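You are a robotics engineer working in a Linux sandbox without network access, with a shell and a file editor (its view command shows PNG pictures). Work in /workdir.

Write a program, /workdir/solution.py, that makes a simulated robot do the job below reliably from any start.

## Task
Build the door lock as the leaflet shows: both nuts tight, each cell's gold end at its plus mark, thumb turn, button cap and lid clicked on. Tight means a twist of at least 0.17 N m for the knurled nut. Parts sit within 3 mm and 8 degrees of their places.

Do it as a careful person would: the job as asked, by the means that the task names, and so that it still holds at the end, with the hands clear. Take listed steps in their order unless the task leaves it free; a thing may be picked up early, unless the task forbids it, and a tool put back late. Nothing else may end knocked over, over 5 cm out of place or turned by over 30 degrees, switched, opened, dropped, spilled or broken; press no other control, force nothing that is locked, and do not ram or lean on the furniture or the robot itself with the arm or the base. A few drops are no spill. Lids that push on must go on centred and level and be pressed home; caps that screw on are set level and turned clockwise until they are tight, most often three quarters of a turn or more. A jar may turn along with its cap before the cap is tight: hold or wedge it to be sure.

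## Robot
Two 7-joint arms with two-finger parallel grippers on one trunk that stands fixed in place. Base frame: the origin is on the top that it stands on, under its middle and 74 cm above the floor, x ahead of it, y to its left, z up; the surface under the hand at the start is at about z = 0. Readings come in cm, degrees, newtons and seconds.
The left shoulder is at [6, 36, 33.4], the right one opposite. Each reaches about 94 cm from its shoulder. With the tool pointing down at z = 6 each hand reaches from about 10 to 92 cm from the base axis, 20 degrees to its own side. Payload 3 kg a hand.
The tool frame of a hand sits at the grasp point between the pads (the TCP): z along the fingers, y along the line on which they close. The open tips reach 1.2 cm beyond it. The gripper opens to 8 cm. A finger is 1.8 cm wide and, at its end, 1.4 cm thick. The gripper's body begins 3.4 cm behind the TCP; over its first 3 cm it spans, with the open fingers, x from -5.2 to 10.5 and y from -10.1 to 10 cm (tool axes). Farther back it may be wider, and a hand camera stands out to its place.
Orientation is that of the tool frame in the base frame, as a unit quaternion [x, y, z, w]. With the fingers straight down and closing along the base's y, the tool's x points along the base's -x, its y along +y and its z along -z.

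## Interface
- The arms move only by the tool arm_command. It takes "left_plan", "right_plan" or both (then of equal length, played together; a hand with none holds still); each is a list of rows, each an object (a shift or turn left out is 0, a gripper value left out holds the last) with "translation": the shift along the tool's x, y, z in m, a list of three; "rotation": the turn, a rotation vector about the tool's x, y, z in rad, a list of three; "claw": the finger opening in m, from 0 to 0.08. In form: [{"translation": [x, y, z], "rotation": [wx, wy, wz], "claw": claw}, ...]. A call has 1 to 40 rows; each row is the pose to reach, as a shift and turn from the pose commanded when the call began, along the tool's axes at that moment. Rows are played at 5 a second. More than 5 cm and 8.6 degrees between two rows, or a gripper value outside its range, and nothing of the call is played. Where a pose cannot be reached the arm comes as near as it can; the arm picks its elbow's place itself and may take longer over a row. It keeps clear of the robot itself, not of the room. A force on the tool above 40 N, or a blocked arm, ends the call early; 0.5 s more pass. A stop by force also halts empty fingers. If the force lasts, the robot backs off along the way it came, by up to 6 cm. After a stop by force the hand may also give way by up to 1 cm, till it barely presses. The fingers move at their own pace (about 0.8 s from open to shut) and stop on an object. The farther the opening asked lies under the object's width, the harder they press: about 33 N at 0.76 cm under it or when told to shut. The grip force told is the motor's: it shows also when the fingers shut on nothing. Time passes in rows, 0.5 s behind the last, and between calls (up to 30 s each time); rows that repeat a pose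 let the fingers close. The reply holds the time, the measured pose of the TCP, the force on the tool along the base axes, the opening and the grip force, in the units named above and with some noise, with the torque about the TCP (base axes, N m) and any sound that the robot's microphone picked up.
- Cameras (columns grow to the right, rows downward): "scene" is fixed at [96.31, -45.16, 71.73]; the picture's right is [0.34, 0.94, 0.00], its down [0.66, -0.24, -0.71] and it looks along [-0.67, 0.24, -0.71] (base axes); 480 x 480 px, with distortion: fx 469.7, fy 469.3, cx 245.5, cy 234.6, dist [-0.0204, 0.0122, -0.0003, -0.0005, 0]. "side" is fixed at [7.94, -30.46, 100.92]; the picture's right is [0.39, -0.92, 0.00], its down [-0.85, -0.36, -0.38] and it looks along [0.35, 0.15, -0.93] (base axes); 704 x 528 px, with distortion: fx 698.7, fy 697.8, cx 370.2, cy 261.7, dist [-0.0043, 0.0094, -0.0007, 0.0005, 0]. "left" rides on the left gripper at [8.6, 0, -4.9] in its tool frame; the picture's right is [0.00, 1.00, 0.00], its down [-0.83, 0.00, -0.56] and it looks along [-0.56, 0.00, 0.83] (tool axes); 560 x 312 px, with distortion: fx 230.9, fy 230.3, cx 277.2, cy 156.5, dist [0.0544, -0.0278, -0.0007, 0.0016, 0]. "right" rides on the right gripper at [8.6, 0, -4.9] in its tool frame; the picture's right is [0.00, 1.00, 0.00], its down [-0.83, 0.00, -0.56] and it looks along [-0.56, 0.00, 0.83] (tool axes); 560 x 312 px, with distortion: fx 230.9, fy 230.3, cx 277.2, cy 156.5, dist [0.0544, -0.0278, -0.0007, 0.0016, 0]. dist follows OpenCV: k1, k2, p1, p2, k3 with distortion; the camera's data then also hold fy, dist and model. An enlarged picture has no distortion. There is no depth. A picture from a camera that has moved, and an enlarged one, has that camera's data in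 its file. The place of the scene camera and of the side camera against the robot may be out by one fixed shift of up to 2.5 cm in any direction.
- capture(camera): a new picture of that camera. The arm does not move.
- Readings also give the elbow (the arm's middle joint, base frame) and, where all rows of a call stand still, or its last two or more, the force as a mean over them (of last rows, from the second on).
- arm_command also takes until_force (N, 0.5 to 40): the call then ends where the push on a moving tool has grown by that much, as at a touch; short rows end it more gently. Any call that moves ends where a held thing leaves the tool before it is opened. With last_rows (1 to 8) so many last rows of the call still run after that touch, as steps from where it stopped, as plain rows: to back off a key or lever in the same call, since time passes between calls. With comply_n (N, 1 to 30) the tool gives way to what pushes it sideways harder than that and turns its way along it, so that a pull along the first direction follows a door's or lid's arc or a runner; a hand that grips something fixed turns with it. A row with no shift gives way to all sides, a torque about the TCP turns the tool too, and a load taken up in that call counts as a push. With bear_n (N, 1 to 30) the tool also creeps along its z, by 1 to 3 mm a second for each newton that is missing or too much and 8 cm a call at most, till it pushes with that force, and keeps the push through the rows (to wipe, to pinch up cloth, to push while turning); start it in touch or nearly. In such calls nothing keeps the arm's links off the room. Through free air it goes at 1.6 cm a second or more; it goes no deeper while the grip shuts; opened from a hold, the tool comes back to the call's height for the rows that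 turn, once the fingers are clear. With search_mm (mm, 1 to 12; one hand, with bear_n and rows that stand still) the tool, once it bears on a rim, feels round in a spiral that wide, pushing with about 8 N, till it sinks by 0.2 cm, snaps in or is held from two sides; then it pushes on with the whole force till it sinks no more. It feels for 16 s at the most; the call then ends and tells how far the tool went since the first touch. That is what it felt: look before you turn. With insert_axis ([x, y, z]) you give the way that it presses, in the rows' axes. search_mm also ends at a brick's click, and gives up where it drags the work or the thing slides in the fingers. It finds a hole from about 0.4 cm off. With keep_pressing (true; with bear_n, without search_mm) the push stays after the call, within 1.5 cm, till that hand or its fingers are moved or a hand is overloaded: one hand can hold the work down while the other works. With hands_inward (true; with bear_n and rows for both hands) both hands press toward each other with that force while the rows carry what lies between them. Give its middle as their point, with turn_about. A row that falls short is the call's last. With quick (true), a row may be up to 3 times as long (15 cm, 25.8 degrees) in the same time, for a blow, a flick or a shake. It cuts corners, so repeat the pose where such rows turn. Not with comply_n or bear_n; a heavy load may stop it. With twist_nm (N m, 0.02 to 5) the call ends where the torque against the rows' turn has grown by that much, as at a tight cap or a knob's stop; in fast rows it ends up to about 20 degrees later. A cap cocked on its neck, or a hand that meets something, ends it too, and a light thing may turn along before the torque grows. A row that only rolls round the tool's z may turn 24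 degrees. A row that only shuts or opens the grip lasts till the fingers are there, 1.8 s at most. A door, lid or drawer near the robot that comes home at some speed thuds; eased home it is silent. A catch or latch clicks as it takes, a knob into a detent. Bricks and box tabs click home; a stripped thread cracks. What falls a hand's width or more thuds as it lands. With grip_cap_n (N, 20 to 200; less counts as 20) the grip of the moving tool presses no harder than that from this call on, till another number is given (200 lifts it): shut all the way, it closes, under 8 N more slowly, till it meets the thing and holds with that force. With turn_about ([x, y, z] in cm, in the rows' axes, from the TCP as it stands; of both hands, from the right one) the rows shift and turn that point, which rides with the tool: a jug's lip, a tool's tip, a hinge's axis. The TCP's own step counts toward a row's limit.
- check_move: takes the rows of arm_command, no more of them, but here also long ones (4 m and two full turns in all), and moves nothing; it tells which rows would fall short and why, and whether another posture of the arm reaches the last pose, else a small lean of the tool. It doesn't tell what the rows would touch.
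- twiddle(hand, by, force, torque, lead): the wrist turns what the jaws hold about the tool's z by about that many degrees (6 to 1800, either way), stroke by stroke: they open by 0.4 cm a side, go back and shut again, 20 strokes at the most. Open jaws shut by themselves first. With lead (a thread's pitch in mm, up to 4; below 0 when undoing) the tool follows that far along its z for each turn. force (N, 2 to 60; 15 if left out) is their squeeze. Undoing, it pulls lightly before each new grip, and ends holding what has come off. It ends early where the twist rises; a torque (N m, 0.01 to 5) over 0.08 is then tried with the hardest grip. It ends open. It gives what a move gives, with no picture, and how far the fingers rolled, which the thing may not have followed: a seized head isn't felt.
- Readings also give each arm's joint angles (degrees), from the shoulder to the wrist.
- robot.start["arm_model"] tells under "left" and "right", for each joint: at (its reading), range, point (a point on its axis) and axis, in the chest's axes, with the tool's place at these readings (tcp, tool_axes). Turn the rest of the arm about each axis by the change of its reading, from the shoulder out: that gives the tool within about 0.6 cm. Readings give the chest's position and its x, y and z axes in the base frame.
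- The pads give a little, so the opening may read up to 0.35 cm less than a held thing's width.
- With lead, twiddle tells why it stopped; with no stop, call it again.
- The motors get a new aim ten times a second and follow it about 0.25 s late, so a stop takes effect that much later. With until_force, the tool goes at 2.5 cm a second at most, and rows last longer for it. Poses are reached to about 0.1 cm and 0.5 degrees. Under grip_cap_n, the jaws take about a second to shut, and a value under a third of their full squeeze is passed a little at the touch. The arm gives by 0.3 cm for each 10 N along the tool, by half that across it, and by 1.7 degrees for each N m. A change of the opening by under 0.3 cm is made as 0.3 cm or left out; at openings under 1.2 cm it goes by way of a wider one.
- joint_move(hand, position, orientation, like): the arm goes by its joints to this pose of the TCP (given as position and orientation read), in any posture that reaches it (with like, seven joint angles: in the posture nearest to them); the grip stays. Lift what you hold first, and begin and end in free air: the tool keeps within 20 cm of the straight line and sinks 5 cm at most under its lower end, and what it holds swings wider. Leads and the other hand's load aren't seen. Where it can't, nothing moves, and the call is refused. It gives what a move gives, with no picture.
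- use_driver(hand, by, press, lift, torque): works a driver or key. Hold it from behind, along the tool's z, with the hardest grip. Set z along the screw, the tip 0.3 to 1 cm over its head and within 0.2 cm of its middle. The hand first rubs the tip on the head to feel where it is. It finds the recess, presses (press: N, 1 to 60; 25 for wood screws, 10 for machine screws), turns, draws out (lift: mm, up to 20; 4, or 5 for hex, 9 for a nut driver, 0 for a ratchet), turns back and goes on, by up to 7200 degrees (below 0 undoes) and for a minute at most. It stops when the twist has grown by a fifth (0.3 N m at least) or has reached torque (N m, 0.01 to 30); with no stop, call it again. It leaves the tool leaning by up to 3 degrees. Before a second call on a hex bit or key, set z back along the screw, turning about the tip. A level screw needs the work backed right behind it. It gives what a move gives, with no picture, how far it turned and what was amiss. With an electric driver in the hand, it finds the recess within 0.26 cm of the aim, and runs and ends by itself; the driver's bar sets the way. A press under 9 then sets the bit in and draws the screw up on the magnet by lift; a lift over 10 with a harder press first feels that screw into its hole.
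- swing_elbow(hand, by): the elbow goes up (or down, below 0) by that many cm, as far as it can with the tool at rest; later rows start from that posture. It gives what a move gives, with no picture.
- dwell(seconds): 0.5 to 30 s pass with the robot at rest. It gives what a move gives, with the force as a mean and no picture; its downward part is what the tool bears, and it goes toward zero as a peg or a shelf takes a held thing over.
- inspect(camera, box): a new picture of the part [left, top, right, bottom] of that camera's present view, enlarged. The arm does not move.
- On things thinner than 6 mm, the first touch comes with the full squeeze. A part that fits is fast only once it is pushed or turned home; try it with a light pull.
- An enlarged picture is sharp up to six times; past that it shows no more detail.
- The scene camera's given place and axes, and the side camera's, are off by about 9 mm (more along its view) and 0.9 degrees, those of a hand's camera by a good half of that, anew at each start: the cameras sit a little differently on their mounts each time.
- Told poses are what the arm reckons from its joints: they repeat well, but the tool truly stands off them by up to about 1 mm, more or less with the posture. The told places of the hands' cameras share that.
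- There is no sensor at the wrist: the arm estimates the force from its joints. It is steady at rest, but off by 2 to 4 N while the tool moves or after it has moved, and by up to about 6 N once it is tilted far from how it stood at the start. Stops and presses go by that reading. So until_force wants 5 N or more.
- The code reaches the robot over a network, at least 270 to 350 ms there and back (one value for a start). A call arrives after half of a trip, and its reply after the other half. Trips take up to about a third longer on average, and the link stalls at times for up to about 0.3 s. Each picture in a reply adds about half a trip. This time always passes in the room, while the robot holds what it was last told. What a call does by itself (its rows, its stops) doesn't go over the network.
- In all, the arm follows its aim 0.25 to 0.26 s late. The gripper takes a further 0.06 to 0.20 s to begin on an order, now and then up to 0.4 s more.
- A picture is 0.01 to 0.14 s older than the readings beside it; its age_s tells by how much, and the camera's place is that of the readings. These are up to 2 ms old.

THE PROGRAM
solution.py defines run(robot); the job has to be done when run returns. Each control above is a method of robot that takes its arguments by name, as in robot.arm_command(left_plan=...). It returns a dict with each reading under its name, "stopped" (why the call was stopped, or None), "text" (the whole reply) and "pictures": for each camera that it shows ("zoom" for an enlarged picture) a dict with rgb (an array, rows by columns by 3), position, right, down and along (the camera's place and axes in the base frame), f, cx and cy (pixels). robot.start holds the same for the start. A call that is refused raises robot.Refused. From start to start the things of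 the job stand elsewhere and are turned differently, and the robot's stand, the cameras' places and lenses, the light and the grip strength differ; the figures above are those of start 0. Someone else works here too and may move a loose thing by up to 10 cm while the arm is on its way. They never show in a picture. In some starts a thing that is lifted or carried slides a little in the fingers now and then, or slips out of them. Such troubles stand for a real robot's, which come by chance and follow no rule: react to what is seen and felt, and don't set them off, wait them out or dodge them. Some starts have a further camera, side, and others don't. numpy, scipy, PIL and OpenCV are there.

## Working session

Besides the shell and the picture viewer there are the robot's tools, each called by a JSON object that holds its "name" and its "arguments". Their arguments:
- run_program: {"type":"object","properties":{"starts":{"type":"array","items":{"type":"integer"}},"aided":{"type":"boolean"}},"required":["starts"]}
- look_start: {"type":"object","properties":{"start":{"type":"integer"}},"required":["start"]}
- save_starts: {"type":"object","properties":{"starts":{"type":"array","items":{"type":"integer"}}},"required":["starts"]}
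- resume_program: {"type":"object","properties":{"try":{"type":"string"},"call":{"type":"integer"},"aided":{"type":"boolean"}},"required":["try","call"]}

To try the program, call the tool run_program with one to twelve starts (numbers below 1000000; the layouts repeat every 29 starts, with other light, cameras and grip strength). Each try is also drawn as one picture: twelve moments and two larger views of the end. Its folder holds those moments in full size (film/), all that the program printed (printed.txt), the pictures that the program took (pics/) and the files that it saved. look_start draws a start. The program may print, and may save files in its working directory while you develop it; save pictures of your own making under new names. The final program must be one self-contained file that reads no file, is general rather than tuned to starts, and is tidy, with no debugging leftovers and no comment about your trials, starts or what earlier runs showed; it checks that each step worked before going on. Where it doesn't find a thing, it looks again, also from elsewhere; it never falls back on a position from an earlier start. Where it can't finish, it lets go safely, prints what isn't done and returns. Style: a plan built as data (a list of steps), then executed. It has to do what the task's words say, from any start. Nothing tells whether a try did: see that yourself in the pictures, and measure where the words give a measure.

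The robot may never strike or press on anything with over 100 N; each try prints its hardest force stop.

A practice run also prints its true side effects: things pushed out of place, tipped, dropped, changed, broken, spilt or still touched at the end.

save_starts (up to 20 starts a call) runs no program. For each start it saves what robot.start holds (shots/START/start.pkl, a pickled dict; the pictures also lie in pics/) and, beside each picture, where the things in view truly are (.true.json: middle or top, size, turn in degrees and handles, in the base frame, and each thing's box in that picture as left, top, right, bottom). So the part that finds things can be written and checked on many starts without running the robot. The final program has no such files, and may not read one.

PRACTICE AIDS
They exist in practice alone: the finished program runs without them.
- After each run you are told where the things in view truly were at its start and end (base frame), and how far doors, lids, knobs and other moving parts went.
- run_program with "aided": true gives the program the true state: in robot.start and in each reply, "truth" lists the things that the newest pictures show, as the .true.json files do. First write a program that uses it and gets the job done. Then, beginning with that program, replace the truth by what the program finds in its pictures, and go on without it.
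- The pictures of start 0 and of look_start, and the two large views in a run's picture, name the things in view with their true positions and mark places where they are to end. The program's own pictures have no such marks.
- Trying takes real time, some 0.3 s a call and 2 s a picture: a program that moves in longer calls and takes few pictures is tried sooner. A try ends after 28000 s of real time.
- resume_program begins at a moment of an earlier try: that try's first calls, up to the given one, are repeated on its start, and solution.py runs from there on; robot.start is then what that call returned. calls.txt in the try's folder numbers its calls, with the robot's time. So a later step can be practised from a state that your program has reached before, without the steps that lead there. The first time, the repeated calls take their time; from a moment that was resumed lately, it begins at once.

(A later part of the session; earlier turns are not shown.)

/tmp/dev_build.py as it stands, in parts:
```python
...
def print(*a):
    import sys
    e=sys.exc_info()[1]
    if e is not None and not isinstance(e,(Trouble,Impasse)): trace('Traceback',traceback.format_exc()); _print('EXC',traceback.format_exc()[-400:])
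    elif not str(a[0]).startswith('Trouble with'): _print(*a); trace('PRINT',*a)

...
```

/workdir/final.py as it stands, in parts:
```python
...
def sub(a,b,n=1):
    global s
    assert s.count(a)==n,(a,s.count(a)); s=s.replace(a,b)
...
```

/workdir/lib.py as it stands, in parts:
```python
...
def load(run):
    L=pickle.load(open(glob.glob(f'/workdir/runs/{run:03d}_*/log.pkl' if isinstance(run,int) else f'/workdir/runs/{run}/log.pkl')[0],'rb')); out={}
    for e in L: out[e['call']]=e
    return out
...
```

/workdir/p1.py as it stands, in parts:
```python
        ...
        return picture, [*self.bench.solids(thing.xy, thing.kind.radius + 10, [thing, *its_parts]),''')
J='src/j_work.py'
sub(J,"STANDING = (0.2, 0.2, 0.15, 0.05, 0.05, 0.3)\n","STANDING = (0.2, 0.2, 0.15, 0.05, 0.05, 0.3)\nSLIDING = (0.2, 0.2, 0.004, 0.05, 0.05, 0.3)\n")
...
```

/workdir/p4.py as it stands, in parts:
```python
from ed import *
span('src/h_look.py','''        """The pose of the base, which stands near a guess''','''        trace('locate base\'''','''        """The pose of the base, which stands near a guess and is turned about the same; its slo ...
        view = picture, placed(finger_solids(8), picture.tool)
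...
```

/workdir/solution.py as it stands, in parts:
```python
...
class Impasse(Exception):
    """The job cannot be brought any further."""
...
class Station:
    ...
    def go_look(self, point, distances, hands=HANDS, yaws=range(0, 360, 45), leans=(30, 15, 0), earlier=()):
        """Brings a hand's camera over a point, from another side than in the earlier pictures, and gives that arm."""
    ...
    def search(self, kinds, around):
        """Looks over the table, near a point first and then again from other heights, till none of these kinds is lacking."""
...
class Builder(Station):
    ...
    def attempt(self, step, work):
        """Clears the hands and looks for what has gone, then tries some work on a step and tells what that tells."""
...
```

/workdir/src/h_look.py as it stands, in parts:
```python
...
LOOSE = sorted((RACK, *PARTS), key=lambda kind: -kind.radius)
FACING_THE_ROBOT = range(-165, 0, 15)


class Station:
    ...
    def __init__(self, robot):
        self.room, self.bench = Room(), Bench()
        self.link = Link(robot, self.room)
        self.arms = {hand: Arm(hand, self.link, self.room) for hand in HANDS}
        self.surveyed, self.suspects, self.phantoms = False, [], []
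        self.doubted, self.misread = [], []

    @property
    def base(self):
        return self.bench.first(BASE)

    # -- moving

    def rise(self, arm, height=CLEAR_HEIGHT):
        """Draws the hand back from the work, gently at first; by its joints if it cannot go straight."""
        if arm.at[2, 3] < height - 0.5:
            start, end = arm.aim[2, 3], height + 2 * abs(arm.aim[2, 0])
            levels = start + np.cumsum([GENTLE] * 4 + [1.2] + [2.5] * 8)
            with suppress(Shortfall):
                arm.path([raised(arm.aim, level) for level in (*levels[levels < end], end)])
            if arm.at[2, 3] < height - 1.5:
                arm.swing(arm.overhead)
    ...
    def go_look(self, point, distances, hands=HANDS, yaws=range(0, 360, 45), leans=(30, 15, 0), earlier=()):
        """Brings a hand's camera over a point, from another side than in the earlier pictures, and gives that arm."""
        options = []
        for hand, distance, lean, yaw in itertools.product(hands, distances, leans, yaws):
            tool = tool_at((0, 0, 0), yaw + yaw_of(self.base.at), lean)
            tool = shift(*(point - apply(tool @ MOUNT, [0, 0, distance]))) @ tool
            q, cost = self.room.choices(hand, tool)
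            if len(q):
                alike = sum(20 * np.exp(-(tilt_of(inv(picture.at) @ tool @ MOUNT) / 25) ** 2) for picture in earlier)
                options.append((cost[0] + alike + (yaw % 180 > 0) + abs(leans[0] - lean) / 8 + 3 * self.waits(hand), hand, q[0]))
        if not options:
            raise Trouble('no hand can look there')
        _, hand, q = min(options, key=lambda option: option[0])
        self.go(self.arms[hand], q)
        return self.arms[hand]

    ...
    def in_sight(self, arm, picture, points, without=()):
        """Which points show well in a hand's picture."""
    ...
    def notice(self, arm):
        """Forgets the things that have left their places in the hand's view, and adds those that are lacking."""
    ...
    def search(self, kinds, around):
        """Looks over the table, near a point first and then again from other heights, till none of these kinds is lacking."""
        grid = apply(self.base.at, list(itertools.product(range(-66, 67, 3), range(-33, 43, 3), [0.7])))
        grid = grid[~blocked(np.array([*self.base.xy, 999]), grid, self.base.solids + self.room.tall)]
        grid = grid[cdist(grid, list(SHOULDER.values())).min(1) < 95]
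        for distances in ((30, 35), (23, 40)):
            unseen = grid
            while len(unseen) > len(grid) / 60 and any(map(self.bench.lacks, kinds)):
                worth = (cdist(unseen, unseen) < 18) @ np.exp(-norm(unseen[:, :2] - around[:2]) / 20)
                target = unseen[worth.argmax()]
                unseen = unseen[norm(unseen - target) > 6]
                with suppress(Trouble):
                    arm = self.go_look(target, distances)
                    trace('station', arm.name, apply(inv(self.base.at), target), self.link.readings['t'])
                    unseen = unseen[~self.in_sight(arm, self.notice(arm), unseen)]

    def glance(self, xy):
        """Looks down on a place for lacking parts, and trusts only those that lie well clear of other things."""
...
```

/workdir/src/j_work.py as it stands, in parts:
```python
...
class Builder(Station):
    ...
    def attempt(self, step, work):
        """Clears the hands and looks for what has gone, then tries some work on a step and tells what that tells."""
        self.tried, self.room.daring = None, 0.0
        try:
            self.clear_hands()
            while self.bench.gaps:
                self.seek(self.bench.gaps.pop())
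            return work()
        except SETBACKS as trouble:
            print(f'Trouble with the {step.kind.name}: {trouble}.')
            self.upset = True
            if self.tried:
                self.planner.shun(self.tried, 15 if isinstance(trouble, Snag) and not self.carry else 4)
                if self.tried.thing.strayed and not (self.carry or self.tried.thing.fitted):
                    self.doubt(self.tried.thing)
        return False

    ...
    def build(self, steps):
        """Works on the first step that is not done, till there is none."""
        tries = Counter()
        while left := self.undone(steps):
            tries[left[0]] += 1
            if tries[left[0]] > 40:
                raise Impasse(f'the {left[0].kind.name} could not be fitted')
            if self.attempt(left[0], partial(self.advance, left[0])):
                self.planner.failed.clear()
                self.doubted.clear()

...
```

View /workdir/view/a.png

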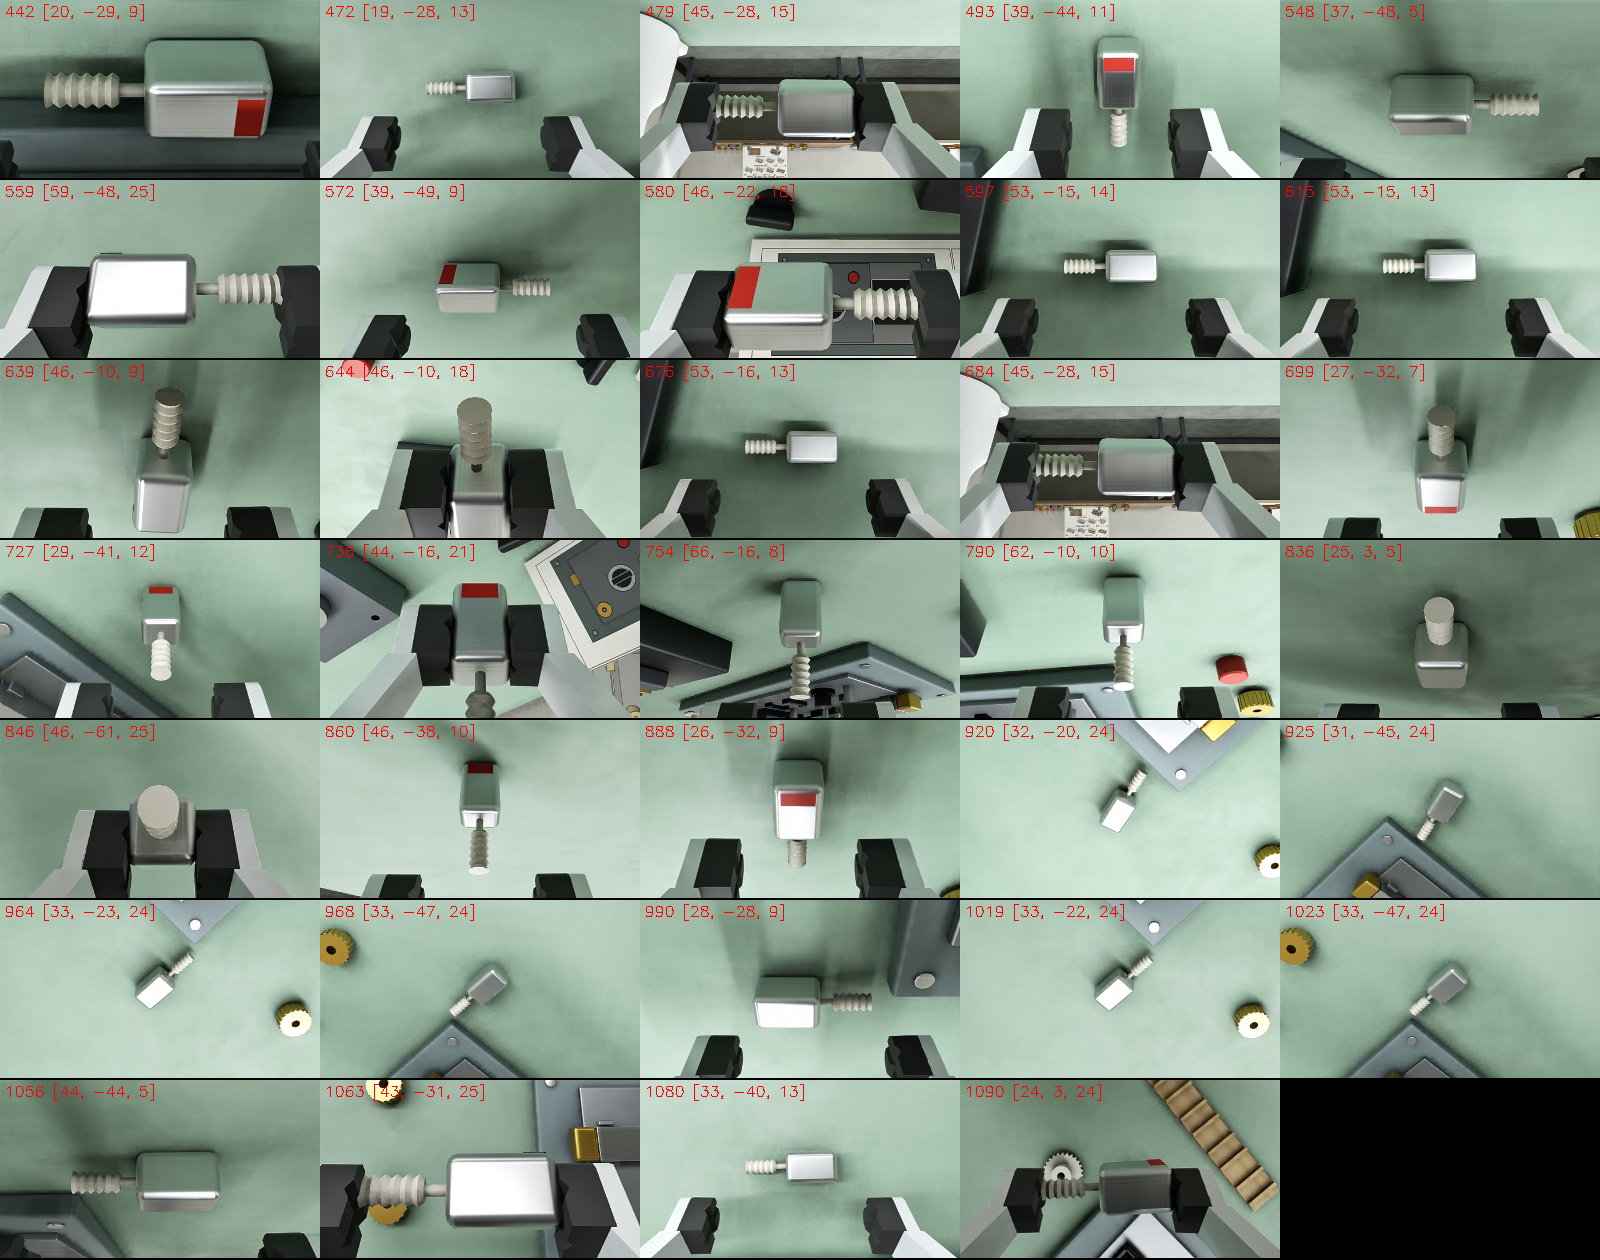

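```bash
cd /workdir && sed -n 95,255p src/d_shapes.py
```

```text
    Not every grip leaves room for fitting the part.
    """
    centre: tuple
    depth: float
    width: float
    yaws: tuple = ALONG
    fits: bool = False


@dataclass(eq=False)
class Kind:
    """A kind of part. It is the same when turned by `period`, and has about the same colours when moved by `doubts`.

    `falls` are the turns in which it may come to rest after a fall. Each makes a Kind of its own: the same `part`,
    moved by `rest`.
    """
    name: str
    solids: list
    period: float = 360
    grips: tuple = ()
    doubts: tuple = (np.eye(4),)
    falls: tuple = ()
    part: 'Kind' = None
    rest: np.ndarray = None

    def __post_init__(self):
        if self.part is None:
            self.part, self.rest = self, np.eye(4)

    @cached_property
    def lies(self):
        """The part upright and in each way that it may lie after a fall."""
        return [self, *map(self.fallen, self.falls)]

    def fallen(self, fall):
        rest = shift(*-apply(fall, self.middle)[:2], -(self.points @ fall[2, :3]).min()) @ fall
        solids = placed(self.solids, rest)
        for solid in solids:
            solid.sharp |= fall is not OVER
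        grips = []
        for grip in self.grips:
            ways = [(rest @ pose(yaw=yaw + more))[:3, 1] for yaw in grip.yaws for more in range(0, 360, max(self.period, 90))]
            yaws = {round(np.degrees(np.arctan2(-x, y))) % 360 for x, y, z in ways if abs(z) < 0.4}
            grips.append(Grip(apply(rest, grip.centre), grip.depth, grip.width, tuple(sorted(yaws))))
        period = self.period if fall is OVER else 360
        return Kind(self.name, solids, period, tuple(grip for grip in grips if grip.yaws),
                    tuple(turn(z=yaw) for yaw in range(0, period, 30)), part=self, rest=rest)

    def perched(self, at):
        """The part turned as at this pose, with every grip in which the pads would meet it squarely from both sides."""
        kind = self.fallen(shift(*-at[:3, 3]) @ at)
        skin, grips = np.vstack([s.skin(0.12) for s in kind.solids if s.facing is None]), {}
        for grip, depth, yaw in itertools.product(self.grips, (0.55, 0.3, 0.05), range(0, 180, 10)):
            place = pose(apply(kind.rest, grip.centre), yaw)
            local = apply(inv(place), skin)
            local = local[(np.abs(local[:, :2]) < (0.9, 4.4)).all(1) & (local[:, 2] > -depth)]
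            low, high = local[:, 1].min(initial=9), local[:, 1].max(initial=-9)
            near, far = (local[(np.abs(local[:, 1] - side) < 0.05) & (local[:, 2] > 0.12 - depth)][:, ::2] for side in (low, high))
            askew = cdist(near, far).min(initial=9) / (high - low)
            if askew < 0.3 and 0.7 < high - low < 7:
                way = (*np.round(place[:3, 3] / 0.3), depth, round(yaw / 30))
                option = Grip(apply(place, [0, (low + high) / 2, 0]), depth, high - low, (yaw, yaw + 180))
                grips[way] = min(grips.get(way, (np.inf,)), (high - low + askew, option), key=lambda item: item[0])
        return replace(kind, grips=tuple(grip for _, grip in sorted(grips.values(), key=lambda item: item[0])), doubts=(np.eye(4),))

    @cached_property
    def points(self):
        return np.vstack([s.points for s in self.solids])

    @cached_property
    def radius(self):
        return norm(self.points[:, :2]).max()

    @cached_property
    def height(self):
        return self.points[:, 2].max()

    @cached_property
    def middle(self):
        """About where the weight is."""
        return self.skin.mean(0)

    @cached_property
    def lift(self):
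        """The height of the hand at which the part clears the lock."""
        return 11 + self.height + self.radius / 7

    @cached_property
    def core(self):
        """Points all through the inside."""
        spans = zip(self.points.min(0), self.points.max(0))
        grid = np.array(list(itertools.product(*(np.linspace(low, high, 13) for low, high in spans))))
        return grid[depth_in(grid, self.solids) > 0.05]

    @cached_property
    def skin(self):
        """Points all over the surface."""
        return np.vstack([s.skin(0.25 + self.radius / 40) for s in self.solids if s.facing is None])


ROUND = 15
EITHER_WAY = (np.eye(4), turn(z=180))
SIDE, OVER = turn(x=90), turn(x=180)
BASE = Kind('base', base_shape())
CELL = Kind('cell', [roller(1, (-2.5, 0.9), 0.7, 0.7, 'teal'), roller(1, (0.9, 2.36), 0.7, 0.7, 'gold'),
                     roller(1, (2.36, 2.5), 0.7, 0.22, '')],
            360, (Grip((0, 0, 0.75), 0.35, 5.0, fits=True), Grip((0, 0, 0.75), 0.25, 1.4, ACROSS),
                  *(Grip((0, y, 0.7), 0.48, 1.4, ACROSS) for y in (0, 1.4, -1.4))), EITHER_WAY, (SIDE,))
BUZZER = Kind('buzzer', [*peg(0, 0, (0, 1.3), 0.69, 'dark'), disc(0, 0, 1.3, 0.14, ''), underside(disc(0, 0, 0, 0.69, 'dark'))],
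              ROUND, (Grip((0, 0, 1.02), 0.32, 1.4, fits=True), *(Grip((0, 0, z), 0.55, 1.4) for z in (0.75, 0.4))),
              falls=(SIDE, OVER))
BOLT = Kind('bolt', slab((-3.17, 1.86), (-1, 1), (0, 1.2), 'steel')
            + [block((1.86, 3.2), (-0.98, 0.98), (0, 1.3), 'gold', 0.2), disc(-2.14, 0, 1.2, 0.38, ''),
               underside(disc(-2.14, 0, 0, 0.38, ''))],
            360, (Grip((-0.65, 0, 0.7), 0.4, 2.0, fits=True), Grip((-0.5, 0, 0.9), 0.3, 2.0, fits=True),
                  Grip((0, 0, 0.95), 0.3, 6.4, ACROSS, True), Grip((-2, 0, 1.0), 0.3, 2.0, fits=True), Grip((1.5, 0, 0.7), 0.4, 2.0)),
            EITHER_WAY, (SIDE, turn(y=90), turn(y=-90)))
BOARD = Kind('board', slab((-2.49, 2.49), (-1.79, 1.79), (0, 0.17), 'board')
             + [block((-0.95, 0.95), (-0.9, 0.5), (0.17, 1.6), 'blue', 0.08),
                block((1.55, 2.24), (0.2, 1.4), (0.17, 0.67), 'white'),
                block((-2.15, -1.25), (0.35, 1.25), (0.17, 0.33), 'black')]
             + [mark for x in (-1.9, 1.9) for mark in (disc(x, -1.18, 0.17, 0.26, ''), underside(disc(x, 1.18, 0, 0.26, '')))],
             360, (Grip((0, -0.2, 1.1), 0.55, 1.4, fits=True), Grip((0, -0.2, 1.25), 0.4, 1.9, ACROSS),
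                   Grip((0, 0, 0.1), 0.5, 3.6), Grip((0, 0, 0.1), 0.5, 5.0, ACROSS)),
             falls=(OVER, turn(x=-145), turn(x=123)))
MOTOR = Kind('motor', [block((-1.4, 1.4), (-0.89, 0.89), (0, 1.7), 'steel', 0.28), patch((-1.19, -0.6), (-0.6, 0.6), 1.71, 'red'),
                       roller(0, (1.4, 2.0), 0.88, 0.15, ''), roller(0, (2.0, 3.63), 0.88, 0.36, 'white')],
             360, (Grip((0.1, 0, 1.0), 0.4, 1.8, fits=True), Grip((1.1, 0, 0.88), 0.55, 5.0, ACROSS),
                   Grip((0, 0, 0.85), 0.55, 1.8)), falls=(SIDE, turn(x=-90), OVER, turn(y=-90)))
LARGE_GEAR = Kind('large gear', gear_shape(1.65, 0.85, 0.34, 'white'),
                  ROUND, (Grip((0, 0, 1.25), 0.47, 1.7, fits=True), Grip((0, 0, 0.35), 0.5, 3.1)),
                  falls=(SIDE, turn(x=124), OVER))
SMALL_GEAR = Kind('small gear', gear_shape(1.07, 0.65, 0.29, 'orange'),
                  ROUND, (Grip((0, 0, 1.25), 0.43, 1.3, fits=True), Grip((0, 0, 0.35), 0.5, 2.1)), falls=(turn(x=112), OVER))
COVER = Kind('cover', slab((-6.29, 6.29), (-5.79, 5.79), (0, 3.4), 'steel', '')
             + peg(-0.1, 1, (3.4, 4.5), 2.1, 'steel', side='') + [disc(-0.1, 1, 4.5, 0.38, '')]
             + [disc(x - 4.3, y, 3.4, 0.4, '') for x, y in STUDS] + peg(*STEM, (3.4, 4.0), 0.4, '', 0.08),
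             360, (Grip((-0.1, 1, 4.1), 0.52, 4.2, tuple(np.arange(22.5, 360, 45)), True),),
             tuple(turn(z=yaw) for yaw in range(0, 360, 90)))
NUT = Kind('nut', [blurred(rod(0, 0, (0, 0.37), 0.72, 'gold')), rod(0, 0, (0.35, 1.34), 1.215, 'gold'),
                   disc(0, 0, 1.4, 1.19, 'gold'), disc(0, 0, 1.4, 0.317, ''),
                   underside(disc(0, 0, -0.33, 1.19, 'gold')), underside(disc(0, 0, 0, 0.317, ''))],
           ROUND, (Grip((0, 0, 0.85), 0.45, 2.4, fits=True), Grip((0, 0, 0.6), 0.55, 2.4)), falls=(shift(z=-0.2) @ SIDE, OVER))
CAP = Kind('button cap', peg(0, 0, (0, 1.2), 0.945, 'red', 0.1)
           + [underside(disc(0, 0, 0, 0.945, 'red')), underside(disc(0, 0, 0, 0.44, ''))],
           ROUND, (Grip((0, 0, 0.7), 0.42, 1.9, fits=True), Grip((0, 0, 0.35), 0.55, 1.9)), falls=(turn(x=84), OVER))
TURN = Kind('thumb turn', [rod(0, 0, (0, 0.7), 1.49, 'black'), block((-1.69, 1.69), (-0.445, 0.445), (0.67, 2.2), 'black', 0.28),
                           underside(disc(0, 0, 0, 0.36, ''))],
            180, (Grip((0, 0, 1.55), 0.6, 0.9, fits=True), Grip((0, 0, 1.45), 0.45, 3.4, ACROSS), Grip((0, 0, 0.4), 0.5, 2.9)),
            tuple(turn(z=a) for a in range(0, 180, 20)), (turn(x=122), turn(y=77), OVER))
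LID = Kind('lid', [block((-4.1, 4.1), (-3.3, 3.3), (-0.1, 2.2), 'black', 0.22),
                   block((-1.77, 1.77), (-0.6, 0.6), (1.95, 3.2), 'grey', 0.28)],
           180, (Grip((0, 0, 2.8), 0.42, 1.2, fits=True), Grip((0, 0, 2.8), 0.42, 3.4, ACROSS), Grip((0, 0, 1.2), 0.5, 6.6)),
           falls=(SIDE, turn(y=90), turn(x=160), OVER))
RACK = Kind('rack', [block((-7.4, 7.4), (-1.49, 1.49), (0, 0.5), 'wood', 0.05)]
            + [block((x + side - 0.125, x + side + 0.125), (-1.49, 1.49), (0.5, 0.9), 'wood')
               for x in (-5.7, -1.9, 1.9, 5.7) for side in (-0.87, 0.87)],
            180, (), tuple(shift(x) for x in np.linspace(-3.8, 3.8, 9)))
LEAFLET_STAND = Solid([(x, y, z) for x in (-21, 21) for y, z in ((0, 0), (14.4, 26.6), (20, 26.6), (20, 0))], '')
BEHIND_BASE = Solid([(x, y, z) for x in (-30, 30) for y, z in ((22, 0), (34, 28), (42, 28), (42, 0))], '')
PARTS = {CELL: 4, BUZZER: 1, BOLT: 1, BOARD: 1, MOTOR: 1, LARGE_GEAR: 1, SMALL_GEAR: 1, COVER: 1, NUT: 2, CAP: 1, TURN: 1, LID: 1}
```

```bash
cd /workdir && cp -r src src_v10 && python - <<'E'
from ed import sub
import inspect; print(inspect.getsource(sub))
E
```

```text
def sub(f,a,b,n=1):
    f='/workdir/'+f; s=open(f).read(); assert s.count(a)>=1,(f,a); open(f,'w').write(s.replace(a,b) if n==0 else s.replace(a,b,n))
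```

```bash
cd /workdir && python - <<'E'
from ed import sub
H='src/h_look.py'; J='src/j_work.py'
sub(H,"FACING_THE_ROBOT = range(-165, 0, 15)\n","FACING_THE_ROBOT = range(-165, 0, 15)\nPATIENCE_S = 7200\n")
sub(H,"        self.doubted, self.misread = [], []\n\n","        self.doubted, self.misread = [], []\n        self.vain_searches = 0\n\n")
sub(H,"""    # -- moving

""","""    def mind_the_time(self):
        if self.link.readings['t'] > PATIENCE_S:
            raise Impasse('the job takes too long')

    # -- moving

""")
sub(H,"""and gives that arm.\"\"\"
        options = []
""","""and gives that arm.\"\"\"
        self.mind_the_time()
        options = []
""")
sub(H,"""till none of these kinds is lacking.\"\"\"
""","""till none of these kinds is lacking.\"\"\"
        if self.vain_searches > 1:
            raise Impasse(f'the {next(filter(self.bench.lacks, kinds)).name} is nowhere to be found')
""")
sub(H,"""                    unseen = unseen[~self.in_sight(arm, self.notice(arm), unseen)]
""","""                    unseen = unseen[~self.in_sight(arm, self.notice(arm), unseen)]
        self.vain_searches += any(map(self.bench.lacks, kinds))
""")
sub(J,"""        self.tried, self.room.daring = None, 0.0
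""","""        self.mind_the_time()
        self.tried, self.room.daring = None, 0.0
""")
sub(J,"tries[left[0]] > 40","tries[left[0]] > 60")
E
python final.py && python smoke.py && diff final_v3.py solution.py; cp solution.py final_v4.py
```

```text
2585 lines, longest 138
first call joint_move
1815a1816
> PATIENCE_S = 7200
1830a1832
>         self.vain_searches = 0
1835a1838,1841
>     def mind_the_time(self):
>         if self.link.readings['t'] > PATIENCE_S:
>             raise Impasse('the job takes too long')
> 
1863a1870
>         self.mind_the_time()
1937a1945,1946
>         if self.vain_searches > 1:
>             raise Impasse(f'the {next(filter(self.bench.lacks, kinds)).name} is nowhere to be found')
1949a1959
>         self.vain_searches += any(map(self.bench.lacks, kinds))
2172a2183
>         self.mind_the_time()
2205c2216
<             if tries[left[0]] > 40:
---
>             if tries[left[0]] > 60:
```

```bash
cd /workdir && cat > /tmp/t.py <<'E'
import pickle,runpy
g=runpy.run_path('/workdir/solution.py')
class R:
    class Refused(Exception): pass
    start=pickle.load(open('/workdir/shots/3/start.pkl','rb'))
b=g['Builder'](R())
print('t =',b.link.readings['t'])
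b.vain_searches=2
try: b.search(g['PARTS'],None)
except g['Impasse'] as e: print('Impasse:',e)
b.link.readings['t']=7300
for f in (lambda: b.attempt(None,None), lambda: b.go_look(None,())):
    try: f()
    except g['Impasse'] as e: print('Impasse:',e)
E
python /tmp/t.py
```

```text
t = 0.0
Impasse: the cell is nowhere to be found
Impasse: the job takes too long
Impasse: the job takes too long
```

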